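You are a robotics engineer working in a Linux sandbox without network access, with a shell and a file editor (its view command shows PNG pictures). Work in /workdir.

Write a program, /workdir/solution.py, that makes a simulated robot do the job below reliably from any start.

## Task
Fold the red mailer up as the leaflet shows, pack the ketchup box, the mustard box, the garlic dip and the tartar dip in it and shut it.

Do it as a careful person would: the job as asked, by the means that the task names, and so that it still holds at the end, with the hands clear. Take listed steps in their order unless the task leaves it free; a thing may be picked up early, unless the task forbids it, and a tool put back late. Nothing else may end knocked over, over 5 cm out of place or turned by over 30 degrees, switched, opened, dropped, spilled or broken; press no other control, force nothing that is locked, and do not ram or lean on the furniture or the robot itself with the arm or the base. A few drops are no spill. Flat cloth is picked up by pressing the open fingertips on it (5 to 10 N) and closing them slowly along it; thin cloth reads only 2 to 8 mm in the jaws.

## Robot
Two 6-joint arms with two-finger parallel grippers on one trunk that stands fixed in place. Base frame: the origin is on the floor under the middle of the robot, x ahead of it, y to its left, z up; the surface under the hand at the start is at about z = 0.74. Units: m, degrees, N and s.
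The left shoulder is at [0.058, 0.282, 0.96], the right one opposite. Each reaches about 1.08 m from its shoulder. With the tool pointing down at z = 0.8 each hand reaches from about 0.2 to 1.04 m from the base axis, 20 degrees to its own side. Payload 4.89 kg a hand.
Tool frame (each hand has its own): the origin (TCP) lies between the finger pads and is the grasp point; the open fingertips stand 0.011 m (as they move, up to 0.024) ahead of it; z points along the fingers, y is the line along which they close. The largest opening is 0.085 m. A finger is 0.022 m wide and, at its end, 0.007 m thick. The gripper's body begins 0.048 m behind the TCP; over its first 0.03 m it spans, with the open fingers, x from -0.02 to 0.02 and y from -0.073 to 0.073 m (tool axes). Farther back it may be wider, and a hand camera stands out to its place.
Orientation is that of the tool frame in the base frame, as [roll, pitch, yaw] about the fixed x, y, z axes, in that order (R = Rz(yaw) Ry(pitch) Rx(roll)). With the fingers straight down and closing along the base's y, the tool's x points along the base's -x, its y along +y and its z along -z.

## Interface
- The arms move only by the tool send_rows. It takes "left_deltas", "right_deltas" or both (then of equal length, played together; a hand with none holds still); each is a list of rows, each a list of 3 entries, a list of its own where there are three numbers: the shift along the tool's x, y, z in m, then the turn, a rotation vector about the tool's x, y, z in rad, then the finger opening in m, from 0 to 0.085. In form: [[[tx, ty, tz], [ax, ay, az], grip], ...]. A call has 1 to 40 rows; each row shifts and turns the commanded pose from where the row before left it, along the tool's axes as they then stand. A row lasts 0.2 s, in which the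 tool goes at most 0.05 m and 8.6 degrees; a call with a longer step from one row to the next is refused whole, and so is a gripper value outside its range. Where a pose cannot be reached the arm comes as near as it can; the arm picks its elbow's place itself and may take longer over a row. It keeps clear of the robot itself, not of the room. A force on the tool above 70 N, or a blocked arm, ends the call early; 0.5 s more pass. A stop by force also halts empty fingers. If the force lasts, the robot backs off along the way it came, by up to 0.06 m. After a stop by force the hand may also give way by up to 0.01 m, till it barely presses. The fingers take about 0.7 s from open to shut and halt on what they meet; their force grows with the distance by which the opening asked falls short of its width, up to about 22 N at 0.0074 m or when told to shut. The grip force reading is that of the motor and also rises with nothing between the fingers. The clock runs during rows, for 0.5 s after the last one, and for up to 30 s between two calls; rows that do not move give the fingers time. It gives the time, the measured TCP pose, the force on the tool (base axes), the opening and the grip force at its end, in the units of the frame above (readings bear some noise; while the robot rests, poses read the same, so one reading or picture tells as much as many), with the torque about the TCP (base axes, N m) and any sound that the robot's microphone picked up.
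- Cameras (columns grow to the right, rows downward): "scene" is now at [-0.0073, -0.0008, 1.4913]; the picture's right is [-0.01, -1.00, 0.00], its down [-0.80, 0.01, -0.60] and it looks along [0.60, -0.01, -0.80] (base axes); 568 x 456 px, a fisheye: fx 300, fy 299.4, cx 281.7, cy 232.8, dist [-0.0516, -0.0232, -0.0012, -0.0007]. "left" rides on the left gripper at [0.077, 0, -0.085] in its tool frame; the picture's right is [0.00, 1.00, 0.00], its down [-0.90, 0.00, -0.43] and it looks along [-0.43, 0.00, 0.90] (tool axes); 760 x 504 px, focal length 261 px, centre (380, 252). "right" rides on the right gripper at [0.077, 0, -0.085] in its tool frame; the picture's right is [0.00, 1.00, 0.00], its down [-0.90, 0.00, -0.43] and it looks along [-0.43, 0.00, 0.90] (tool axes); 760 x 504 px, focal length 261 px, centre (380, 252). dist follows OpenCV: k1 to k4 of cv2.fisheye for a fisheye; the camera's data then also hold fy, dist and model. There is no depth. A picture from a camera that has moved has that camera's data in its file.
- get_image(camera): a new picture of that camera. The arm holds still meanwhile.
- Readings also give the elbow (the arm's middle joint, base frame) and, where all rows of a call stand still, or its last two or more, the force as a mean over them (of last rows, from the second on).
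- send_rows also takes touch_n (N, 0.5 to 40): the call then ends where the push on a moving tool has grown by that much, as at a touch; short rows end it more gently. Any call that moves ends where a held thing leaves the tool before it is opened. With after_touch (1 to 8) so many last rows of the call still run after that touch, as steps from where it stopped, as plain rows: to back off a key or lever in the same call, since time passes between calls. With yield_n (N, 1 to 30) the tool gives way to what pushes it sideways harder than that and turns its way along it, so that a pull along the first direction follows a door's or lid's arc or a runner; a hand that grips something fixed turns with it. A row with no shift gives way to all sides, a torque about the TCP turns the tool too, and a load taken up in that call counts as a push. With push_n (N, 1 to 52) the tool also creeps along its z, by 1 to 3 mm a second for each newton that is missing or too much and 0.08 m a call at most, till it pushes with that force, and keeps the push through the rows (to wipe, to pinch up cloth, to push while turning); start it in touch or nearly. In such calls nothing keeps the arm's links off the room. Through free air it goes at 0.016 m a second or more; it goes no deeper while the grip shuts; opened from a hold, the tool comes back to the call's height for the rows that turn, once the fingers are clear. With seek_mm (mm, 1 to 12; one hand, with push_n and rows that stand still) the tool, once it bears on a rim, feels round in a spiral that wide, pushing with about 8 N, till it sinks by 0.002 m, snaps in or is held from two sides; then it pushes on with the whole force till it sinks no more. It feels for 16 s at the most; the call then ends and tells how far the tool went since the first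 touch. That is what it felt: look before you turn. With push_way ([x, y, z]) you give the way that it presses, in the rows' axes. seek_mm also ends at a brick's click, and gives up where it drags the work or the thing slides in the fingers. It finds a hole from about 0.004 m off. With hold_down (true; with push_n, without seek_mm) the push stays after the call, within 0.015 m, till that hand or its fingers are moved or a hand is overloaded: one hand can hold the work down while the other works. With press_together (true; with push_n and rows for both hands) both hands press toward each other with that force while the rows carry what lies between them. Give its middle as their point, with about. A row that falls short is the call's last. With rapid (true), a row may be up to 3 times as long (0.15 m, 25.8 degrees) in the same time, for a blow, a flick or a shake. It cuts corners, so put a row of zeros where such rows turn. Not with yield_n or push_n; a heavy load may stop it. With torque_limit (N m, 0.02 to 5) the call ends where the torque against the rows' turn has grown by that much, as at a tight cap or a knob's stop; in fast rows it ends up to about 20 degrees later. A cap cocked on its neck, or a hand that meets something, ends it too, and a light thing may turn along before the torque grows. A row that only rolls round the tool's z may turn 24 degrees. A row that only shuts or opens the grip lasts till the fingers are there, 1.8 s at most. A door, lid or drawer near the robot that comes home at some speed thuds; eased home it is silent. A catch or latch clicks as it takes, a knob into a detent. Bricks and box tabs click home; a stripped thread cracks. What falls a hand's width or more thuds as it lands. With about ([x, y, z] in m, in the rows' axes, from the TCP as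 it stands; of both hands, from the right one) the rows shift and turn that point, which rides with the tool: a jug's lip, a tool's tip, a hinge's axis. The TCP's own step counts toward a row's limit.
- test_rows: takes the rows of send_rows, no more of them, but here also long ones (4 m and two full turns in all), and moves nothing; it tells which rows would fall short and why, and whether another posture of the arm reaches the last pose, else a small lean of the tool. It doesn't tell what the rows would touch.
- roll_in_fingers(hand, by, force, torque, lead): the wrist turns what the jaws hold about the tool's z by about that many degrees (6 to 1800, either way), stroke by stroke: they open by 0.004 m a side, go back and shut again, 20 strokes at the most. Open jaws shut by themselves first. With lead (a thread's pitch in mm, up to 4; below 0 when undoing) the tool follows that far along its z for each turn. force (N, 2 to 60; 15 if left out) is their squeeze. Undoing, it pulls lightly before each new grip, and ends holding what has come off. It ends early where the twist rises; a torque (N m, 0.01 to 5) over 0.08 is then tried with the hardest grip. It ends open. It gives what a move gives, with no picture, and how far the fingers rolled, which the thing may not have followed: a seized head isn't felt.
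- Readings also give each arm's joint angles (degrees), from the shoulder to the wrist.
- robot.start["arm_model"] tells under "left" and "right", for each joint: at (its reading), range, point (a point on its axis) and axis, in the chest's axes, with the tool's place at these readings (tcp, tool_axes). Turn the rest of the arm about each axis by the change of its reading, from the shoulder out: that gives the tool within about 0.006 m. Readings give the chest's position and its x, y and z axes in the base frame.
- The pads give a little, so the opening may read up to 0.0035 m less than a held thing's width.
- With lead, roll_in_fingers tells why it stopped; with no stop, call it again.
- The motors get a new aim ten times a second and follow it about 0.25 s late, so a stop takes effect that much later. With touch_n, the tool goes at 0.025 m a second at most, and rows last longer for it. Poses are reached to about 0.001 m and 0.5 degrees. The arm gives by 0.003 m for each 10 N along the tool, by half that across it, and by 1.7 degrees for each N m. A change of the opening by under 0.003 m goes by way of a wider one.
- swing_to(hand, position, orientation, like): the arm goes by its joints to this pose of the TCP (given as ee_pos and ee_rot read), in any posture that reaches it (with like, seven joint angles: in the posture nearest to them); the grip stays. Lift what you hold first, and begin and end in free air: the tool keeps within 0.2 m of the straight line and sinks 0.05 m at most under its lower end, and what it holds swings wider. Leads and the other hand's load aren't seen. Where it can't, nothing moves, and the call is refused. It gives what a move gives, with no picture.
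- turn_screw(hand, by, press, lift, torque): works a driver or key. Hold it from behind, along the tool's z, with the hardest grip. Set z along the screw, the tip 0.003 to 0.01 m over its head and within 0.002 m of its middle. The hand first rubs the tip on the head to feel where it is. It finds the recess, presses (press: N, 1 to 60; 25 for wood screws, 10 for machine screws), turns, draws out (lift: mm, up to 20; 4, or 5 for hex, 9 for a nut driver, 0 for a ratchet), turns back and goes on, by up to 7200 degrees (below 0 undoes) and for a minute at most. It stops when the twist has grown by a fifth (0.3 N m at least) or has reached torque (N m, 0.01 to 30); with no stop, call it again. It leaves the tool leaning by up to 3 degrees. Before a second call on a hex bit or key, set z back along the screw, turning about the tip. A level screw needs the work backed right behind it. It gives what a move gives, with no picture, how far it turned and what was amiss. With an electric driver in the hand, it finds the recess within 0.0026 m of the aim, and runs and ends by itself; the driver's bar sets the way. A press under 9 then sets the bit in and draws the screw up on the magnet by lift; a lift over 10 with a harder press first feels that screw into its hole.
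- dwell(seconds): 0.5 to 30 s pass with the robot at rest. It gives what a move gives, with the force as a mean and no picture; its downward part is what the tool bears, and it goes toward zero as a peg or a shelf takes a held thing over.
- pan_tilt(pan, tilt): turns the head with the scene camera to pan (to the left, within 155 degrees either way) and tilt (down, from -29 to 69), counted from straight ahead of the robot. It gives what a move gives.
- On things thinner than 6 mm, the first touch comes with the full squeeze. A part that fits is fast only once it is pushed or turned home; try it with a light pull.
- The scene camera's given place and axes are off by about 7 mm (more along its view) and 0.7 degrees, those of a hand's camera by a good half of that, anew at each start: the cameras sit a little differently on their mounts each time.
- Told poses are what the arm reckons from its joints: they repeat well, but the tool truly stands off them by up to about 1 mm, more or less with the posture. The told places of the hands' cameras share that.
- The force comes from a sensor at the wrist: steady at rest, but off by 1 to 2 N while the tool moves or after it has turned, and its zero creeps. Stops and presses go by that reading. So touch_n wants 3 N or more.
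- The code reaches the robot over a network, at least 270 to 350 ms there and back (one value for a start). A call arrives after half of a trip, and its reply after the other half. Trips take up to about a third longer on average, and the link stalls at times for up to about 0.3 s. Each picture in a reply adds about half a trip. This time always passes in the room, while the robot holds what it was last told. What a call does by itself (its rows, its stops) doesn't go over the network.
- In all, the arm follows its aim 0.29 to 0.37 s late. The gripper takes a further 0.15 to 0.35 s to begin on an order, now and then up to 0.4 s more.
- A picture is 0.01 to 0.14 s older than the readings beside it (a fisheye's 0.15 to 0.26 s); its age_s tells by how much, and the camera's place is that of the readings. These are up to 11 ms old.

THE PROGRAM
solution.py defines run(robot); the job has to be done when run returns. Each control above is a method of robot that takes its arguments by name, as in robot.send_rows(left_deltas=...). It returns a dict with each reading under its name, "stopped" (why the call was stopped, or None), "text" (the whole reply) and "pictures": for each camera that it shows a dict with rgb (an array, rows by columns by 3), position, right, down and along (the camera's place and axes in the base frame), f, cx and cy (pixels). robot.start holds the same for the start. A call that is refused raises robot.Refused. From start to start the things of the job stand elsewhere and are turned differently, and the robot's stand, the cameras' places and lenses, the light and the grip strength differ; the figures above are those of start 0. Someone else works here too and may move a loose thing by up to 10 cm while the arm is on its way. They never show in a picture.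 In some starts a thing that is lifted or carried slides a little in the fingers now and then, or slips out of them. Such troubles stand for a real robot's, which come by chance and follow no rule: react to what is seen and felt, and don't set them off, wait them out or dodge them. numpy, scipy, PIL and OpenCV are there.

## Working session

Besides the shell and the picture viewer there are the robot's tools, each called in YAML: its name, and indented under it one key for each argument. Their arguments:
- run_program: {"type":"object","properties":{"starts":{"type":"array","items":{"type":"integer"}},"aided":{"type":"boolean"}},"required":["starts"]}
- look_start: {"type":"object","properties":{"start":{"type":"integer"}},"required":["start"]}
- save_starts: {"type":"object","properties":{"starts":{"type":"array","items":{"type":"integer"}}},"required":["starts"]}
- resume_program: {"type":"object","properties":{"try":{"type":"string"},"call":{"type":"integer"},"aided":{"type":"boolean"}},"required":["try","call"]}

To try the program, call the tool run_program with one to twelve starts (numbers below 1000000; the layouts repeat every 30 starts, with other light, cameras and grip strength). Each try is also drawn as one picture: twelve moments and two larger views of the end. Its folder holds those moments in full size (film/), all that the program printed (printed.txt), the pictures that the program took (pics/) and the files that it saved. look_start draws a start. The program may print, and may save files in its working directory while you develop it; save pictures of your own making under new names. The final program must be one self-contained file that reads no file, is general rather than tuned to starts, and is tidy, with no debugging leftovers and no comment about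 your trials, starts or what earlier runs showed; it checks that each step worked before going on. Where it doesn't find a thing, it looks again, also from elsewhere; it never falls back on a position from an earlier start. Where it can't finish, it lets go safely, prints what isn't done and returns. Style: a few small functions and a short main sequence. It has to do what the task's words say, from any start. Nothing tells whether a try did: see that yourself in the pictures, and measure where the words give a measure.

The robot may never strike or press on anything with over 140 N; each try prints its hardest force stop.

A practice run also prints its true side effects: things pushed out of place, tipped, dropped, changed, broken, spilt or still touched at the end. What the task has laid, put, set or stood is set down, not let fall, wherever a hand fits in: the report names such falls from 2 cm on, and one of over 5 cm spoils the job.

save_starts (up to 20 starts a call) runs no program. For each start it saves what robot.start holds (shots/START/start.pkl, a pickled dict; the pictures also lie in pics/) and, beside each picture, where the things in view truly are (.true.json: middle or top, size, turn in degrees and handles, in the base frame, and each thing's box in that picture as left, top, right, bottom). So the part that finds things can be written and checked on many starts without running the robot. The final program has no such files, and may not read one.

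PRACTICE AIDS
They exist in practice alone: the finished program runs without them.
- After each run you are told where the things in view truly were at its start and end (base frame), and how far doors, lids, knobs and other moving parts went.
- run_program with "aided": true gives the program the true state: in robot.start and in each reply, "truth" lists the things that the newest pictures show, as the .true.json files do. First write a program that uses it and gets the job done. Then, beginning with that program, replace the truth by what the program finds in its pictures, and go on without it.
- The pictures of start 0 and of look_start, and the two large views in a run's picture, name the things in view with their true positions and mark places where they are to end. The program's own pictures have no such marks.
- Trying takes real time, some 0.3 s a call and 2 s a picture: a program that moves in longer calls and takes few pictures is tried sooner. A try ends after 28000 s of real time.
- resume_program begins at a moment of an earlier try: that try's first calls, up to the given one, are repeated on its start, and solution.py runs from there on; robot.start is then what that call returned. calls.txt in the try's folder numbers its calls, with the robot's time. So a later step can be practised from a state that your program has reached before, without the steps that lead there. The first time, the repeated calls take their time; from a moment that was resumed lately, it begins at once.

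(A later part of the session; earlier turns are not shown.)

run_program:
  starts: [13,5,28,8,26,23]
  aided: true

```text
start 13: the program ran to its end; ended at 64 s after 26 calls; force stops 0; side effects: none; picture: runs/055_start13/film.png
truly, at the start (base frame, m): red mailer middle [0.501, 0.198, 0.741], turned 53.0 degrees; ketchup box middle [0.344, -0.303, 0.758], turned 170.0 degrees; red mailer inside top [0.498, 0.2, 0.743], turned 53.0 degrees; mustard box middle [0.369, -0.221, 0.758], turned 170.0 degrees; garlic dip middle [0.477, -0.329, 0.758], turned 80.0 degrees; tartar dip middle [0.492, -0.246, 0.758], turned 80.0 degrees; mailer leaflet middle [0.727, -0.213, 0.873], turned -104.0 degrees; red mailer right front ear middle [0.662, 0.244, 0.741], turned to -0.0 degrees (shut 90.0, open 0.0); red mailer right outer wall middle [0.588, 0.311, 0.741], turned to 0.0 degrees (shut 90.0, open 0.0); red mailer right wall top middle [0.611, 0.341, 0.741], turned to 0.0 degrees (shut 90.0, open 0.0); red mailer front wall middle [0.581, 0.136, 0.741], turned to 0.0 degrees (shut 90.0, open 0.0); red mailer right inner wall middle [0.633, 0.371, 0.741], turned to 0.0 degrees (shut 90.0, open 0.0); sampler tray middle [0.415, -0.275, 0.748], turned 80.0 degrees; red mailer right back ear middle [0.504, 0.365, 0.741], turned to 0.0 degrees (shut 90.0, open 0.0); red mailer back wall middle [0.421, 0.259, 0.741], turned to -0.0 degrees (shut 90.0, open 0.0); teal t-shirt middle [0.411, -0.569, 0.784], its own corners (two of the hem, then the upper outer ends) [[0.423, -0.638, 0.741], [0.419, -0.428, 0.749], [0.472, -0.515, 0.741], [0.462, -0.554, 0.741]], the middle of its top edge [0.484, -0.499, 0.741], 14% lying open
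truly, at the end (base frame, m): red mailer middle [0.456, 0.173, 0.742], turned -18.0 degrees; ketchup box middle [0.344, -0.303, 0.758], turned 170.0 degrees; red mailer inside top [0.457, 0.177, 0.743], turned -18.0 degrees; mustard box middle [0.369, -0.221, 0.758], turned 170.0 degrees; garlic dip middle [0.477, -0.329, 0.758], turned 80.0 degrees; tartar dip middle [0.492, -0.246, 0.758], turned 80.0 degrees; red mailer right front ear middle [0.554, 0.037, 0.742], turned to 0.0 degrees (shut 90.0, open 0.0); red mailer left back ear middle [0.358, 0.31, 0.742], turned to 0.1 degrees (shut 90.0, open 0.0); red mailer left wall top middle [0.284, 0.229, 0.742], turned to 0.0 degrees (shut 90.0, open 0.0); red mailer right wall top middle [0.628, 0.118, 0.742], turned to 0.2 degrees (shut 90.0, open 0.0); red mailer left inner wall middle [0.248, 0.24, 0.742], turned to 0.0 degrees (shut 90.0, open 0.0); red mailer right inner wall middle [0.664, 0.107, 0.742], turned to 0.0 degrees (shut 90.0, open 0.0); red mailer right outer wall middle [0.592, 0.13, 0.741], turned to -0.0 degrees (shut 90.0, open 0.0); red mailer left outer wall middle [0.32, 0.217, 0.741], turned to -0.0 degrees (shut 90.0, open 0.0); red mailer left lid wing middle [0.401, 0.403, 0.742], turned to 0.0 degrees (shut 90.0, open 0.0); red mailer front wall middle [0.425, 0.077, 0.742], turned to 0.0 degrees (shut 90.0, open 0.0)
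truly, parts that move: red mailer right front ear turns from 90 (shut) to 0 (open) degrees: -0 at the start, -0 to -0 on the way, 0 at the end; red mailer right outer wall turns from 90 (shut) to 0 (open) degrees: 0 at the start, 0 to 0 on the way, -0 at the end; red mailer right wall top turns from 90 (shut) to 0 (open) degrees: 0 at the start, 0 to 0.2 on the way, 0.2 at the end; red mailer front wall turns from 90 (shut) to 0 (open) degrees: 0 at the start, 0 to 0 on the way, 0 at the end; red mailer right inner wall turns from 90 (shut) to 0 (open) degrees: 0 at the start, 0 to 0 on the way, 0 at the end; red mailer right back ear turns from 90 (shut) to 0 (open) degrees: 0 at the start, 0 to 0.1 on the way, 0.1 at the end; red mailer back wall turns from 90 (shut) to 0 (open) degrees: -0 at the start, -0 to -0 on the way, -0 at the end; red mailer right lid wing turns from 90 (shut) to 0 (open) degrees: 0 at the start, 0 to 0 on the way, 0 at the end

start 5: the program ran to its end; ended at 208 s after 118 calls; force stops 0; side effects: none; picture: runs/055_start5/film.png
truly, at the start (base frame, m): red mailer middle [0.429, 0.349, 0.741], turned -113.0 degrees; ketchup box middle [0.447, -0.158, 0.758], turned -54.0 degrees; red mailer inside top [0.433, 0.348, 0.743], turned -113.0 degrees; mustard box middle [0.372, -0.2, 0.758], turned -54.0 degrees; garlic dip middle [0.37, -0.048, 0.758], turned -144.0 degrees; tartar dip middle [0.302, -0.096, 0.758], turned -144.0 degrees; mailer leaflet middle [0.68, -0.111, 0.873], turned -95.0 degrees; red mailer left lid wing middle [0.663, 0.383, 0.741], turned to 0.0 degrees (shut 90.0, open 0.0); red mailer left back ear middle [0.574, 0.434, 0.741], turned to 0.0 degrees (shut 90.0, open 0.0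); red mailer lid middle [0.614, 0.27, 0.741], turned to 0.0 degrees (shut 90.0, open 0.0); red mailer left outer wall middle [0.485, 0.481, 0.741], turned to 0.0 degrees (shut 90.0, open 0.0); red mailer left wall top middle [0.5, 0.515, 0.741], turned to 0.0 degrees (shut 90.0, open 0.0); red mailer back wall middle [0.522, 0.309, 0.741], turned to -0.0 degrees (shut 90.0, open 0.0); red mailer left inner wall middle [0.515, 0.55, 0.741], turned to 0.0 degrees (shut 90.0, open 0.0); red mailer tuck flap middle [0.702, 0.233, 0.741], turned to -0.0 degrees (shut 90.0, open 0.0); sampler tray middle [0.376, -0.129, 0.748], turned -144.0 degrees
truly, at the end (base frame, m): red mailer middle [0.44, 0.328, 0.741], turned -91.0 degrees; ketchup box middle [0.44, 0.251, 0.753], turned 2.0 degrees; red mailer inside top [0.444, 0.328, 0.743], turned -91.0 degrees; mustard box middle [0.44, 0.303, 0.753], turned 0.0 degrees; garlic dip middle [0.469, 0.362, 0.753], turned -143.0 degrees; tartar dip middle [0.409, 0.363, 0.753], turned -137.0 degrees; red mailer left wall top middle [0.444, 0.509, 0.742], turned to 0.0 degrees (shut 90.0, open 0.0); red mailer left outer wall middle [0.443, 0.471, 0.742], turned to 0.0 degrees (shut 90.0, open 0.0); red mailer left inner wall middle [0.444, 0.547, 0.742], turned to 0.0 degrees (shut 90.0, open 0.0); red mailer left back ear middle [0.543, 0.462, 0.742], turned to 0.0 degrees (shut 90.0, open 0.0); red mailer right wall top middle [0.437, 0.148, 0.742], turned to 0.0 degrees (shut 90.0, open 0.0); red mailer right outer wall middle [0.438, 0.186, 0.741], turned to 0.0 degrees (shut 90.0, open 0.0); red mailer right inner wall middle [0.436, 0.11, 0.742], turned to 0.0 degrees (shut 90.0, open 0.0); red mailer right back ear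 middle [0.538, 0.192, 0.742], turned to 0.0 degrees (shut 90.0, open 0.0); red mailer left front ear middle [0.343, 0.465, 0.742], turned to 0.0 degrees (shut 90.0, open 0.0); red mailer right front ear middle [0.338, 0.195, 0.742], turned to 0.0 degrees (shut 90.0, open 0.0)
truly, parts that move: red mailer left lid wing turns from 90 (shut) to 0 (open) degrees: 0 at the start, 0 to 0 on the way, 0 at the end; red mailer left back ear turns from 90 (shut) to 0 (open) degrees: 0 at the start, 0 to 0 on the way, 0 at the end; red mailer lid turns from 90 (shut) to 0 (open) degrees: 0 at the start, 0 to 0 on the way, -0 at the end; red mailer left outer wall turns from 90 (shut) to 0 (open) degrees: 0 at the start, 0 to 0 on the way, 0 at the end; red mailer left wall top turns from 90 (shut) to 0 (open) degrees: 0 at the start, 0 to 0 on the way, 0 at the end; red mailer back wall turns from 90 (shut) to 0 (open) degrees: -0 at the start, -0 to -0 on the way, 0 at the end; red mailer left inner wall turns from 90 (shut) to 0 (open) degrees: 0 at the start, 0 to 0 on the way, 0 at the end; red mailer tuck flap turns from 90 (shut) to 0 (open) degrees: -0 at the start, -0 to -0 on the way, -0 at the end

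start 28: the program ran to its end; ended at 69 s after 30 calls; force stops 2, the hardest at 70 N; side effects: none; picture: runs/055_start28/film.png
truly, at the start (base frame, m): red mailer middle [0.57, 0.299, 0.741], turned 27.0 degrees; ketchup box middle [0.58, -0.271, 0.758], turned -106.0 degrees; red mailer inside top [0.568, 0.303, 0.743], turned 27.0 degrees; mustard box middle [0.501, -0.239, 0.758], turned -106.0 degrees; garlic dip middle [0.619, -0.142, 0.758], turned 164.0 degrees; tartar dip middle [0.538, -0.119, 0.758], turned 164.0 degrees; red mailer front wall middle [0.616, 0.21, 0.741], turned to 0.0 degrees (shut 90.0, open 0.0); red mailer right front ear middle [0.735, 0.273, 0.741], turned to -0.0 degrees (shut 90.0, open 0.0); red mailer left front ear middle [0.496, 0.149, 0.741], turned to -0.0 degrees (shut 90.0, open 0.0); red mailer right outer wall middle [0.696, 0.365, 0.741], turned to 0.0 degrees (shut 90.0, open 0.0); sampler tray middle [0.559, -0.198, 0.748], turned 164.0 degrees; red mailer left outer wall middle [0.443, 0.234, 0.741], turned to 0.0 degrees (shut 90.0, open 0.0); red mailer back wall middle [0.523, 0.389, 0.741], turned to -0.0 degrees (shut 90.0, open 0.0); red mailer right wall top middle [0.73, 0.383, 0.741], turned to 0.0 degrees (shut 90.0, open 0.0); red mailer left wall top middle [0.409, 0.216, 0.741], turned to 0.0 degrees (shut 90.0, open 0.0); red mailer right back ear middle [0.643, 0.45, 0.741], turned to 0.0 degrees (shut 90.0, open 0.0)
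truly, at the end (base frame, m): red mailer middle [0.519, 0.259, 0.742], turned -30.0 degrees; ketchup box middle [0.58, -0.271, 0.758], turned -106.0 degrees; red mailer inside top [0.521, 0.263, 0.743], turned -30.0 degrees; mustard box middle [0.501, -0.239, 0.758], turned -106.0 degrees; garlic dip middle [0.619, -0.142, 0.758], turned 164.0 degrees; tartar dip middle [0.538, -0.119, 0.758], turned 164.0 degrees; red mailer right front ear middle [0.586, 0.105, 0.742], turned to 0.0 degrees (shut 90.0, open 0.0); red mailer left back ear middle [0.452, 0.413, 0.742], turned to 0.0 degrees (shut 90.0, open 0.0); red mailer left wall top middle [0.362, 0.35, 0.742], turned to 0.1 degrees (shut 90.0, open 0.0); red mailer right wall top middle [0.675, 0.169, 0.742], turned to 0.1 degrees (shut 90.0, open 0.0); red mailer left inner wall middle [0.33, 0.368, 0.742], turned to 0.0 degrees (shut 90.0, open 0.0); red mailer right inner wall middle [0.708, 0.15, 0.742], turned to 0.0 degrees (shut 90.0, open 0.0); red mailer left outer wall middle [0.395, 0.331, 0.742], turned to -0.0 degrees (shut 90.0, open 0.0); red mailer right outer wall middle [0.643, 0.188, 0.742], turned to -0.0 degrees (shut 90.0, open 0.0); red mailer left lid wing middle [0.513, 0.495, 0.742], turned to 0.0 degrees (shut 90.0, open 0.0); red mailer front wall middle [0.468, 0.172, 0.742], turned to 0.0 degrees (shut 90.0, open 0.0)
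truly, parts that move: red mailer front wall turns from 90 (shut) to 0 (open) degrees: 0 at the start, 0 to 0 on the way, 0 at the end; red mailer right front ear turns from 90 (shut) to 0 (open) degrees: -0 at the start, -0 to -0 on the way, 0 at the end; red mailer left front ear turns from 90 (shut) to 0 (open) degrees: -0 at the start, -0 to -0 on the way, 0 at the end; red mailer right outer wall turns from 90 (shut) to 0 (open) degrees: 0 at the start, 0 to 0 on the way, -0 at the end; red mailer left outer wall turns from 90 (shut) to 0 (open) degrees: 0 at the start, 0 to 0 on the way, -0 at the end; red mailer back wall turns from 90 (shut) to 0 (open) degrees: -0 at the start, -0 to -0 on the way, -0 at the end; red mailer right wall top turns from 90 (shut) to 0 (open) degrees: 0 at the start, 0 to 0.1 on the way, 0.1 at the end; red mailer left wall top turns from 90 (shut) to 0 (open) degrees: 0 at the start, 0 to 0.1 on the way, 0.1 at the end

start 8: the program ran to its end; ended at 236 s after 128 calls; force stops 1, the hardest at 70 N; side effects: ms tray was pushed out of place; picture: runs/055_start8/film.png
truly, at the start (base frame, m): red mailer middle [0.441, 0.232, 0.741], turned -37.0 degrees; ketchup box middle [0.443, -0.248, 0.758], turned -174.0 degrees; red mailer inside top [0.444, 0.235, 0.743], turned -37.0 degrees; mustard box middle [0.444, -0.163, 0.758], turned -174.0 degrees; garlic dip middle [0.577, -0.236, 0.758], turned 96.0 degrees; tartar dip middle [0.568, -0.152, 0.758], turned 96.0 degrees; mailer leaflet middle [0.758, -0.199, 0.873], turned -91.0 degrees; red mailer right back ear middle [0.609, 0.229, 0.741], turned to 0.0 degrees (shut 90.0, open 0.0); sampler tray middle [0.503, -0.202, 0.748], turned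 96.0 degrees; red mailer right lid wing middle [0.661, 0.318, 0.741], turned to 0.0 degrees (shut 90.0, open 0.0); red mailer right wall top middle [0.585, 0.122, 0.741], turned to 0.0 degrees (shut 90.0, open 0.0); red mailer right outer wall middle [0.555, 0.145, 0.741], turned to 0.0 degrees (shut 90.0, open 0.0); red mailer right inner wall middle [0.615, 0.1, 0.741], turned to 0.0 degrees (shut 90.0, open 0.0); red mailer back wall middle [0.502, 0.312, 0.741], turned to -0.0 degrees (shut 90.0, open 0.0); red mailer lid middle [0.562, 0.391, 0.741], turned to 0.0 degrees (shut 90.0, open 0.0); red mailer right front ear middle [0.488, 0.071, 0.741], turned to -0.0 degrees (shut 90.0, open 0.0)
truly, at the end (base frame, m): red mailer middle [0.443, 0.24, 0.742], turned -88.0 degrees; ketchup box middle [0.445, 0.163, 0.753], turned -178.0 degrees; red mailer inside top [0.447, 0.24, 0.743], turned -88.0 degrees; mustard box middle [0.443, 0.216, 0.753], turned -178.0 degrees; garlic dip middle [0.469, 0.274, 0.753], turned 94.0 degrees; tartar dip middle [0.408, 0.272, 0.753], turned 93.0 degrees; red mailer left wall top middle [0.437, 0.421, 0.742], turned to -0.0 degrees (shut 90.0, open 0.0); red mailer left outer wall middle [0.438, 0.383, 0.742], turned to 0.0 degrees (shut 90.0, open 0.0); red mailer left inner wall middle [0.436, 0.458, 0.742], turned to -0.0 degrees (shut 90.0, open 0.0); red mailer left back ear middle [0.538, 0.378, 0.742], turned to 0.0 degrees (shut 90.0, open 0.0); red mailer right outer wall middle [0.447, 0.097, 0.742], turned to 0.0 degrees (shut 90.0, open 0.0); sampler tray middle [0.504, -0.012, 0.751], turned 91.0 degrees; red mailer right back ear middle [0.546, 0.108, 0.741], turned to 0.0 degrees (shut 90.0, open 0.0);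 red mailer left front ear middle [0.339, 0.372, 0.742], turned to 0.0 degrees (shut 90.0, open 0.0); red mailer right front ear middle [0.347, 0.102, 0.742], turned to 0.0 degrees (shut 90.0, open 0.0); red mailer left lid wing middle [0.64, 0.369, 0.742], turned to 0.0 degrees (shut 90.0, open 0.0)
truly, parts that move: red mailer right back ear turns from 90 (shut) to 0 (open) degrees: 0 at the start, 0 to 0 on the way, 0 at the end; red mailer right lid wing turns from 90 (shut) to 0 (open) degrees: 0 at the start, 0 to 0 on the way, 0 at the end; red mailer right wall top turns from 90 (shut) to 0 (open) degrees: 0 at the start, 0 to 0 on the way, -0 at the end; red mailer right outer wall turns from 90 (shut) to 0 (open) degrees: 0 at the start, 0 to 0 on the way, 0 at the end; red mailer right inner wall turns from 90 (shut) to 0 (open) degrees: 0 at the start, 0 to 0 on the way, -0 at the end; red mailer back wall turns from 90 (shut) to 0 (open) degrees: -0 at the start, -0 to -0 on the way, 0 at the end; red mailer lid turns from 90 (shut) to 0 (open) degrees: 0 at the start, 0 to 0 on the way, 0 at the end; red mailer right front ear turns from 90 (shut) to 0 (open) degrees: -0 at the start, -0 to -0 on the way, 0 at the end

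start 26: the program ran to its end; ended at 55 s after 28 calls; force stops 2, the hardest at 70 N; side effects: none; picture: runs/055_start26/film.png
truly, at the start (base frame, m): red mailer middle [0.36, 0.229, 0.741], turned -95.0 degrees; ketchup box middle [0.397, -0.217, 0.758], turned -169.0 degrees; red mailer inside top [0.364, 0.229, 0.743], turned -95.0 degrees; mustard box middle [0.39, -0.131, 0.758], turned -169.0 degrees; garlic dip middle [0.53, -0.192, 0.758], turned 101.0 degrees; tartar dip middle [0.513, -0.11, 0.758], turned 101.0 degrees; mailer leaflet middle [0.744, -0.151, 0.873], turned -84.0 degrees; sampler tray middle [0.453, -0.165, 0.748], turned 101.0 degrees; red mailer left lid wing middle [0.571, 0.334, 0.741], turned to 0.0 degrees (shut 90.0, open 0.0); red mailer lid middle [0.56, 0.212, 0.741], turned to 0.0 degrees (shut 90.0, open 0.0); red mailer left back ear middle [0.471, 0.355, 0.741], turned to 0.0 degrees (shut 90.0, open 0.0); red mailer back wall middle [0.461, 0.22, 0.741], turned to -0.0 degrees (shut 90.0, open 0.0); red mailer tuck flap middle [0.655, 0.204, 0.741], turned to -0.0 degrees (shut 90.0, open 0.0); teal t-shirt middle [0.411, -0.519, 0.784], its own corners (two of the hem, then the upper outer ends) [[0.423, -0.588, 0.741], [0.419, -0.378, 0.749], [0.473, -0.465, 0.741], [0.462, -0.504, 0.741]], the middle of its top edge [0.484, -0.449, 0.741], 14% lying open; red mailer left outer wall middle [0.372, 0.372, 0.741], turned to 0.0 degrees (shut 90.0, open 0.0); red mailer left wall top middle [0.375, 0.409, 0.741], turned to 0.0 degrees (shut 90.0, open 0.0)
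truly, at the end (base frame, m): red mailer middle [0.382, 0.239, 0.742], turned -90.0 degrees; ketchup box middle [0.397, -0.217, 0.758], turned -169.0 degrees; red mailer inside top [0.386, 0.239, 0.743], turned -90.0 degrees; mustard box middle [0.39, -0.131, 0.758], turned -169.0 degrees; garlic dip middle [0.53, -0.192, 0.758], turned 101.0 degrees; tartar dip middle [0.513, -0.11, 0.758], turned 101.0 degrees; red mailer right front ear middle [0.282, 0.104, 0.742], turned to -0.0 degrees (shut 90.0, open 0.0); red mailer left back ear middle [0.483, 0.373, 0.742], turned to 0.1 degrees (shut 90.0, open 0.0); red mailer left wall top middle [0.383, 0.419, 0.742], turned to 0.0 degrees (shut 90.0, open 0.0); red mailer right wall top middle [0.382, 0.058, 0.742], turned to 0.0 degrees (shut 90.0, open 0.0); red mailer left inner wall middle [0.383, 0.457, 0.742], turned to -0.0 degrees (shut 90.0, open 0.0); red mailer left outer wall middle [0.383, 0.382, 0.742], turned to -0.0 degrees (shut 90.0, open 0.0); red mailer right outer wall middle [0.382, 0.096, 0.742], turned to -0.0 degrees (shut 90.0, open 0.0); red mailer right inner wall middle [0.382, 0.02, 0.742], turned to 0.0 degrees (shut 90.0, open 0.0); red mailer left lid wing middle [0.584, 0.361, 0.742], turned to 0.0 degrees (shut 90.0, open 0.0); red mailer front wall middle [0.282, 0.239, 0.742], turned to 0.0 degrees (shut 90.0, open 0.0)
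truly, parts that move: red mailer left lid wing turns from 90 (shut) to 0 (open) degrees: 0 at the start, 0 to 0 on the way, 0 at the end; red mailer lid turns from 90 (shut) to 0 (open) degrees: 0 at the start, 0 to 0 on the way, 0 at the end; red mailer left back ear turns from 90 (shut) to 0 (open) degrees: 0 at the start, 0 to 0.1 on the way, 0.1 at the end; red mailer back wall turns from 90 (shut) to 0 (open) degrees: -0 at the start, -0 to -0 on the way, -0 at the end; red mailer tuck flap turns from 90 (shut) to 0 (open) degrees: -0 at the start, -0 to -0 on the way, -0 at the end; red mailer left outer wall turns from 90 (shut) to 0 (open) degrees: 0 at the start, 0 to 0 on the way, -0 at the end; red mailer left wall top turns from 90 (shut) to 0 (open) degrees: 0 at the start, 0 to 0 on the way, 0 at the end; red mailer left inner wall turns from 90 (shut) to 0 (open) degrees: 0 at the start, 0 to 0 on the way, -0 at the end

start 23: the program ran to its end; ended at 54 s after 28 calls; force stops 2, the hardest at 70 N; side effects: none; picture: runs/055_start23/film.png
truly, at the start (base frame, m): red mailer middle [0.424, 0.255, 0.741], turned -76.0 degrees; ketchup box middle [0.332, -0.166, 0.758], turned 145.0 degrees; red mailer inside top [0.428, 0.256, 0.743], turned -76.0 degrees; mustard box middle [0.389, -0.102, 0.758], turned 145.0 degrees; garlic dip middle [0.441, -0.246, 0.758], turned 55.0 degrees; tartar dip middle [0.489, -0.177, 0.758], turned 55.0 degrees; mailer leaflet middle [0.742, -0.175, 0.873], turned -87.0 degrees; red mailer lid middle [0.619, 0.303, 0.741], turned to 0.0 degrees (shut 90.0, open 0.0); red mailer back wall middle [0.522, 0.279, 0.741], turned to -0.0 degrees (shut 90.0, open 0.0); red mailer right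 lid wing middle [0.649, 0.184, 0.741], turned to 0.0 degrees (shut 90.0, open 0.0); red mailer right back ear middle [0.553, 0.148, 0.741], turned to 0.0 degrees (shut 90.0, open 0.0); red mailer tuck flap middle [0.712, 0.326, 0.741], turned to -0.0 degrees (shut 90.0, open 0.0); red mailer left lid wing middle [0.59, 0.423, 0.741], turned to 0.0 degrees (shut 90.0, open 0.0); red mailer left back ear middle [0.488, 0.41, 0.741], turned to 0.0 degrees (shut 90.0, open 0.0); red mailer right outer wall middle [0.458, 0.116, 0.741], turned to 0.0 degrees (shut 90.0, open 0.0); red mailer right wall top middle [0.467, 0.08, 0.741], turned to 0.0 degrees (shut 90.0, open 0.0)
truly, at the end (base frame, m): red mailer middle [0.427, 0.251, 0.742], turned -79.0 degrees; ketchup box middle [0.332, -0.166, 0.758], turned 145.0 degrees; red mailer inside top [0.431, 0.252, 0.743], turned -79.0 degrees; mustard box middle [0.389, -0.102, 0.758], turned 145.0 degrees; garlic dip middle [0.441, -0.246, 0.758], turned 55.0 degrees; tartar dip middle [0.489, -0.177, 0.758], turned 55.0 degrees; red mailer left back ear middle [0.498, 0.403, 0.742], turned to 0.3 degrees (shut 90.0, open 0.0); red mailer right front ear middle [0.356, 0.099, 0.742], turned to 0.0 degrees (shut 90.0, open 0.0); red mailer right wall top middle [0.462, 0.074, 0.742], turned to -0.0 degrees (shut 90.0, open 0.0); red mailer left wall top middle [0.391, 0.428, 0.742], turned to -0.0 degrees (shut 90.0, open 0.0); red mailer right outer wall middle [0.455, 0.111, 0.742], turned to 0.0 degrees (shut 90.0, open 0.0); red mailer right inner wall middle [0.47, 0.037, 0.742], turned to -0.0 degrees (shut 90.0, open 0.0); red mailer left outer wall middle [0.399, 0.391, 0.742], turned to 0.0 degrees (shut 90.0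, open 0.0); red mailer left inner wall middle [0.384, 0.465, 0.742], turned to -0.0 degrees (shut 90.0, open 0.0); red mailer left lid wing middle [0.6, 0.411, 0.742], turned to 0.0 degrees (shut 90.0, open 0.0); red mailer back wall middle [0.526, 0.271, 0.742], turned to -0.0 degrees (shut 90.0, open 0.0)
truly, parts that move: red mailer lid turns from 90 (shut) to 0 (open) degrees: 0 at the start, 0 to 0 on the way, 0 at the end; red mailer back wall turns from 90 (shut) to 0 (open) degrees: -0 at the start, -0 to -0 on the way, -0 at the end; red mailer right lid wing turns from 90 (shut) to 0 (open) degrees: 0 at the start, 0 to 0 on the way, 0 at the end; red mailer right back ear turns from 90 (shut) to 0 (open) degrees: 0 at the start, 0 to 0 on the way, 0 at the end; red mailer tuck flap turns from 90 (shut) to 0 (open) degrees: -0 at the start, -0 to -0 on the way, -0 at the end; red mailer left lid wing turns from 90 (shut) to 0 (open) degrees: 0 at the start, 0 to 0 on the way, 0 at the end; red mailer left back ear turns from 90 (shut) to 0 (open) degrees: 0 at the start, 0 to 0.3 on the way, 0.3 at the end; red mailer right outer wall turns from 90 (shut) to 0 (open) degrees: 0 at the start, 0 to 0 on the way, 0 at the end
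```

```bash
cd /workdir && for s in 13 28 26 23; do echo == $s; grep -v -e recover -e survey runs/055_start$s/log.txt | cut -c1-240; done; echo == 8; cut -c1-200 runs/055_start8/log.txt | grep -v -e set_down -e find_sauce -e calibrate; echo == 5; grep -v '^#' runs/055_start5/log.txt
```

```text
== 13
@@ #5 real12 [498.4,197.9,142.6]  ag0.98 err[-2.6,-0.1,-0.4] 
#6 14s slide_blank |l[92,-186,14] w0 F[0,-1,2] |r[-91,186,14] w0 F[6,0,-3] 
   confirm ag0.96 [0.3,-0.3,0.1]
#8 16s slide_blank |l[92,-186,0] w0 F[0,1,3] |r[-92,186,0] w0 F[6,0,-2] 
#9 18s slide_blank |l[82,-177,0] w0 F[1,-1,4] |r[-81,176,0] w0 F[5,1,-2] 
#10 25s slide_blank |l[-119,-88,0] w0 F[0,-2,6] |r[162,180,0] w0 F[4,1,-2] M=[456,174,741,72,0]
#11 27s slide_blank |l[-123,-95,119] w0 F[-1,0,3] |r[165,188,119] w0 F[5,1,-3] 
#12 31s slide_blank |l[88,191,43] w0 F[1,0,1] |r[-88,-190,14] w0 F[3,6,-4] !!left hand out of reach, approached as far as the arm can: row 15 (row 15: the arm would meet the robot's body; short by 0.029 m and 0.0 degrees) 
@@ #21 real78 [452.8,174.4,72.2]  ag0.98 err[-3.2,1.4,0.2] 
#22 56s slide_blank |l[87,191,45] w0 F[1,-1,1] |r[-88,-191,13] w0 F[2,6,-3] !!left hand out of reach, approached as far as the arm can: row 24 (row 24: the arm would meet the robot's body; short by 0.031 m and 0.0 degrees) 
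** END lay_out: out of reach
real 95.46569037437439
== 28
@@ #5 real13 [569.1,299.9,117.6]  ag0.98 err[-0.9,0.9,0.6] 
#6 13s slide_blank |l[92,-186,13] w0 F[2,1,2] |r[-91,186,13] w0 F[-3,0,-1] 
   confirm ag0.97 [0.4,-0.2,0.0]
#8 15s slide_blank |l[92,-186,1] w0 F[3,2,5] |r[-91,186,1] w0 F[-4,1,3] 
#9 17s slide_blank |l[82,-177,1] w0 F[5,0,6] |r[-82,176,1] w0 F[-6,2,4] 
#10 24s slide_blank |l[-119,-97,1] w0 F[6,0,9] |r[97,226,1] w0 F[-5,1,6] M=[519,259,741,60,0]
#11 26s slide_blank |l[-120,-106,119] w0 F[3,2,2] |r[100,233,119] w0 F[-2,-1,0] 
#12 30s slide_blank |l[86,191,13] w0 F[0,2,0] |r[-87,-192,13] w0 F[-1,-4,-1] 
   confirm ag0.97 [1.9,-2.0,1.4]
#14 33s slide_blank |l[87,191,0] w0 F[-1,1,4] |r[-88,-191,1] w0 F[-1,-4,-1] !!stopped in row 3 (left hand): the force on the tool passed its limit at 70 N (the readings are from after the stop); the commanded pose is now the mea 
@@ #23 real80 [518.5,258.3,60.2]  ag0.98 err[-0.5,-0.7,0.2] 
#24 58s slide_blank |l[87,191,14] w0 F[0,1,2] |r[-86,-191,13] w0 F[-1,-3,-2] 
   confirm ag0.97 [-0.1,-0.0,-0.0]
#26 60s slide_blank |l[87,192,1] w0 F[0,2,2] |r[-86,-191,1] w0 F[-1,-3,-1] !!stopped in row 3 (left hand): the force on the tool passed its limit at 70 N (the readings are from after the stop); the commanded pose is now the mea 
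** END lay_out: stopped in row 3 (left hand): the force on the tool passed its limit at 70 N (the readings are from after the stop); the commanded pose is now the measured one
real 101.62924194335938
== 26
@@ #5 real13 [354.9,232.2,-4.6]  ag0.98 err[-5.1,3.2,0.4] 
#6 12s slide_blank |l[87,191,13] w0 F[2,1,-2] |r[-87,-191,13] w0 F[2,0,0] 
   confirm ag0.96 [0.1,-0.2,0.1]
#8 15s slide_blank |l[87,191,0] w0 F[0,1,2] |r[-87,-191,-1] w0 F[1,-1,4] 
#9 16s slide_blank |l[78,182,0] w0 F[2,3,2] |r[-77,-181,0] w0 F[-1,-2,5] 
#10 19s slide_blank |l[104,193,0] w0 F[1,2,-1] |r[-38,-173,0] w0 F[1,0,2] !!stopped in row 9 (left hand): the force on the tool passed its limit at 70 N (the readings are from after the stop); the commanded pose is now the mea M=[382,239,74
@@ #19 real57 [376.9,241.5,-0.7]  ag0.98 err[-5.1,2.5,0.3] 
#20 41s slide_blank |l[86,191,12] w0 F[1,1,-2] |r[-87,-192,14] w0 F[2,0,1] 
   confirm ag0.97 [0.1,-0.5,0.1]
#22 43s slide_blank |l[86,191,0] w0 F[-1,1,4] |r[-87,-192,0] w0 F[2,0,1] 
#23 45s slide_blank |l[77,182,0] w0 F[3,4,3] |r[-77,-182,0] w0 F[2,-2,3] 
#24 47s slide_blank |l[80,181,0] w0 F[1,1,0] |r[-72,-182,0] w0 F[2,0,0] !!stopped in row 4 (left hand): the force on the tool passed its limit at 70 N (the readings are from after the stop); the commanded pose is now the mea 
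** END lay_out: stopped in row 4 (left hand): the force on the tool passed its limit at 70 N (the readings are from after the stop); the commanded pose is now the measured one
real 83.66664385795593
== 23
@@ #5 real12 [423.2,256.3,13.7]  ag0.98 err[-0.8,1.3,-0.3] 
#6 12s slide_blank |l[87,191,13] w0 F[6,-2,2] |r[-87,-190,14] w0 F[4,1,1] 
   confirm ag0.97 [-0.1,-0.1,0.1]
#8 15s slide_blank |l[87,191,0] w0 F[5,-1,4] |r[-87,-190,0] w0 F[4,0,3] 
#9 16s slide_blank |l[78,181,0] w0 F[7,0,6] |r[-77,-181,0] w0 F[3,-1,4] 
#10 18s slide_blank |l[94,169,0] w0 F[6,-1,2] |r[-87,-181,0] w0 F[3,1,1] !!stopped in row 8 (left hand): the force on the tool passed its limit at 70 N (the readings are from after the stop); the commanded pose is now the mea M=[427,251,742
@@ #19 real54 [426.5,252.3,11.2]  ag0.98 err[-0.5,1.3,0.2] 
#20 40s slide_blank |l[87,191,13] w0 F[6,-2,2] |r[-87,-191,13] w0 F[4,1,0] 
   confirm ag0.97 [-0.1,0.0,0.0]
#22 43s slide_blank |l[87,191,0] w0 F[7,-1,3] |r[-87,-191,0] w0 F[4,0,3] 
#23 44s slide_blank |l[78,182,0] w0 F[7,0,5] |r[-77,-182,0] w0 F[3,-1,4] 
#24 46s slide_blank |l[81,179,0] w0 F[7,-1,3] |r[-78,-182,0] w0 F[4,1,0] !!stopped in row 5 (left hand): the force on the tool passed its limit at 70 N (the readings are from after the stop); the commanded pose is now the mea 
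** END lay_out: stopped in row 5 (left hand): the force on the tool passed its limit at 70 N (the readings are from after the stop); the commanded pose is now the measured one
real 80.07236075401306
== 8
#1 2s survey |l[480,330,300] w85 F[1,0,0] |r[480,-131,299] w85 F[0,0,0] M=[441,232,741,53,0] gar=[577,-236,758,96,0] ket=[443,-248,758,-174,0] mus=[444,-163,758,-174,0] tar=[568,-152,758,96,0]
@@ #5 real12 [441.7,228.7,52.5]  ag0.98 err[0.7,-3.3,-0.5] 
#6 13s slide_blank |l[86,191,14] w0 F[-1,-2,1] |r[-88,-191,14] w0 F[-2,3,6] 
   confirm ag0.96 [0.0,-0.3,-0.0]
#8 15s slide_blank |l[87,191,0] w0 F[-3,0,13] |r[-88,-190,1] w0 F[-4,3,8] 
#9 17s slide_blank |l[77,182,0] w0 F[2,1,5] |r[-79,-182,1] w0 F[-4,1,9] 
#10 19s slide_blank |l[95,173,0] w0 F[-2,-2,6] |r[-100,-169,1] w0 F[-2,3,6] !!stopped in row 7 (left hand): the force on the tool passed its limit at 70 N (the readings are from after the stop); the c
#11 20s recover |l[95,173,0] w0 F[-1,-2,1] 
#12 23s recover |l[94,174,130] w0 F[0,-2,0] 
#13 24s recover |r[-99,-169,1] w0 F[-3,3,5] 
#14 27s recover |r[-101,-169,130] w0 F[-2,3,5] 
#15 32s survey |l[480,330,300] w85 F[0,0,0] |r[479,-130,300] w85 F[0,0,0] 
@@ #19 real53 [439.2,229.7,46.2]  ag0.98 err[0.2,-2.3,-0.8] 
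#20 43s slide_blank |l[86,191,14] w0 F[0,-1,1] |r[-86,-191,14] w0 F[-3,3,5] 
   confirm ag0.94 [-0.0,-0.2,-0.0]
#22 45s slide_blank |l[86,191,0] w0 F[0,-3,1] |r[-87,-190,1] w0 F[-4,3,8] 
#23 47s slide_blank |l[77,181,0] w0 F[0,-2,1] |r[-77,-181,0] w0 F[-3,2,6] 
#24 54s slide_blank |l[192,76,0] w0 F[-1,-1,5] |r[-176,-63,0] w0 F[-3,-1,7] M=[443,240,741,2,0]
#25 56s slide_blank |l[200,76,120] w0 F[-1,-4,2] |r[-185,-62,120] w0 F[-2,2,4] 
@@ cal err[0.1,-1.5,-0.2]  [-5.8,0.3,6.2,0.0,-0.3,-0.3,0.1,-2.4,-11.2,0.4,0.5,-0.4,-2.1,3.0,1.3,-0.2,-0.1,-0.2]
   found [442,-250,771,6] ag0.94 err[-0.6,-2.5,2.9,0.4]
#40 84s pick |r[-16,-488,50] w65 F[0,0,1] 
#42 86s pick |r[-16,-488,41] w65 F[-1,0,1] 
#43 88s lower |r[-15,-488,17] w65 F[1,0,0] 
#44 90s pick |r[-15,-488,13] w50 F[1,0,0] 
#45 93s pack |r[-6,-321,48] w0 F[1,0,0] !!stopped in row 10 (right hand): the held thing left the tool; the commanded pose is now the measured one gar=[577,-234,758,96,0] ket=[442,-126,779,-178,0] mus
** #45 pack FAILED stopped in row 10 (right hand): the held thing left the tool; the commanded pose is now the measured one
#46 94s recover |l[31,150,201] w85 F[0,-1,1] 
#47 95s recover |r[-6,-322,48] w0 F[1,0,-1] 
#48 97s recover |r[-15,-322,130] w0 F[1,0,-1] 
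   found [441,-128,790,182] ag0.94 err[-1.0,-1.7,0.6,0.4]
#53 105s pick |r[-13,-368,69] w65 F[1,0,0] 
#55 107s pick |r[-13,-367,61] w65 F[0,0,0] 
#56 109s lower |r[-13,-367,36] w65 F[1,0,0] 
#57 111s pick |r[-12,-366,33] w50 F[0,0,0] ket=[442,-128,779,-177,0]
#58 116s pack |r[0,-34,103] w50 F[0,0,-1] ket=[443,205,849,-178,0]
   confirm ag0.96 [-0.1,0.3,-0.0]
   slippage [-0.6,0.0,3.2] -> [-0.6,0.0,3.2]
#62 121s lower |r[1,-34,8] w50 F[0,-1,0] TOUCH ket=[444,205,753,-178,0]
#66 128s look |l[40,170,200] w85 F[0,0,0] |r[40,-169,201] w57 F[0,0,0] 
@@ #68 real185 [443.0,238.8,1.7]  ag0.96 err[-0.0,-1.2,-0.3] 
packed True
   found [441,-135,771,6] ag0.81 err[-0.7,-2.6,1.7,0.1]
#73 138s pick |r[-12,-373,52] w43 F[0,0,0] 
#75 140s pick |r[-11,-373,43] w43 F[0,0,0] 
#76 142s lower |r[-11,-373,19] w43 F[0,0,0] 
#77 148s pick |r[-11,-373,18] w31 F[0,0,2] gar=[579,-235,758,97,0] mus=[442,-135,759,-173,1]
#78 152s pack |r[0,22,102] w29 F[1,0,-1] gar=[576,-55,760,92,1] mus=[440,261,840,-178,7] tar=[573,23,761,92,1]
   confirm ag0.96 [0.1,0.2,-0.0]
   slippage [-0.3,-0.0,1.6] -> [-1.4,-0.0,-5.0]
#82 158s lower |r[1,22,17] w29 F[0,0,1] TOUCH mus=[441,261,755,-178,7]
#86 167s look |l[40,169,200] w85 F[0,0,0] |r[40,-170,201] w36 F[0,0,-1] 
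@@ #88 real239 [442.9,239.0,1.7]  ag0.96 err[-0.1,-1.0,-0.3] 
packed True
   found [575,-56,771,180] ag0.92 err[-0.6,-0.7,-0.4,88.4]
#93 177s pick |r[124,-298,50] w67 F[0,0,0] 
#95 179s pick |r[124,-299,43] w67 F[0,0,0] 
#96 181s lower |r[124,-300,18] w67 F[0,-1,0] 
#97 183s pick |r[125,-300,15] w52 F[0,0,0] 
#98 188s pack |r[31,35,103] w52 F[0,0,-1] gar=[472,275,847,94,1]
   confirm ag0.95 [0.2,-0.2,-0.0]
   slippage [-0.6,0.0,3.4] -> [2.3,-0.0,-0.8]
#102 193s lower |r[28,33,9] w52 F[0,0,3] gar=[469,274,754,94,1]
#106 200s look |l[41,170,200] w85 F[0,1,1] |r[40,-170,201] w59 F[0,0,-1] 
@@ #108 real285 [443.1,238.6,1.7]  ag0.97 err[0.1,-1.4,-0.3] 
packed True
   found [572,21,773,181] ag0.92 err[-1.4,-1.6,1.2,88.7]
#113 212s pick |r[121,-221,53] w67 F[0,0,-1] 
#115 213s pick |r[121,-221,46] w67 F[0,0,-1] 
#116 215s lower |r[122,-221,22] w67 F[0,0,0] 
#117 217s pick |r[123,-221,18] w52 F[0,1,2] 
#118 222s pack |r[-33,34,103] w52 F[0,0,-1] tar=[411,272,846,93,1]
   confirm ag0.95 [0.0,0.2,-0.0]
   slippage [-0.6,0.0,3.4] -> [2.7,-0.0,-2.3]
#122 228s lower |r[-35,34,12] w52 F[0,0,2] TOUCH tar=[408,272,754,93,1]
#126 235s look |l[41,170,200] w85 F[-1,0,0] |r[39,-171,200] w59 F[0,0,0] 
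@@ #128 real334 [443.0,238.7,1.7]  ag0.96 err[0.0,-1.3,-0.3] 
packed True
real 333.849814414978
== 5
@@ #5 real13 [431.2,349.0,-23.2]  ag0.97 err[2.2,-0.0,-0.2] 
   confirm ag0.95 [-0.0,-0.7,0.3]
@@ cal err[2.1,1.5,-0.2]  [-2.7,2.1,-9.3,-0.2,0.4,0.4,2.9,-3.3,-4.9,-0.0,-0.1,0.2,2.6,2.4,-7.8,0.0,0.0,0.1]
   found [448,-158,770,126] ag0.94 err[1.5,-0.3,2.4,-0.2]
   confirm ag0.96 [-0.2,0.2,-0.0]
   slippage [-0.6,-0.0,3.2] -> [-0.6,-0.0,3.2]
@@ #41 real114 [442.3,329.7,-1.2]  ag0.96 err[2.3,0.7,-0.2] 
packed True
   found [373,-201,769,126] ag0.92 err[1.0,-1.0,-0.1,-0.4]
   confirm ag0.96 [-0.1,0.3,-0.0]
   slippage [-0.3,-0.0,1.6] -> [0.0,-0.0,-1.0]
@@ #65 real169 [442.4,329.6,-1.2]  ag0.96 err[2.4,1.6,-0.2] 
packed True
   found [372,-50,766,87] ag0.92 err[1.7,-1.5,-3.3,51.2]
   confirm ag0.96 [-0.0,0.2,-0.1]
   slippage [-0.6,-0.0,3.4] -> [1.2,-0.0,0.5]
@@ #89 real219 [442.5,329.9,-1.2]  ag0.96 err[2.5,1.9,-0.2] 
packed True
   found [303,-96,771,125] ag0.85 err[1.2,-0.2,1.6,88.7]
** #95 pack FAILED it has been moved
   found [395,-135,772,90] ag0.92 err[2.1,-0.4,2.6,48.4]
   confirm ag0.96 [-0.3,0.1,-0.1]
   slippage [-0.6,-0.0,3.4] -> [-0.0,-0.0,1.0]
@@ #118 real285 [442.5,329.6,-1.3]  ag0.95 err[2.5,1.6,-0.3] 
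packed True
real 285.1965594291687
```

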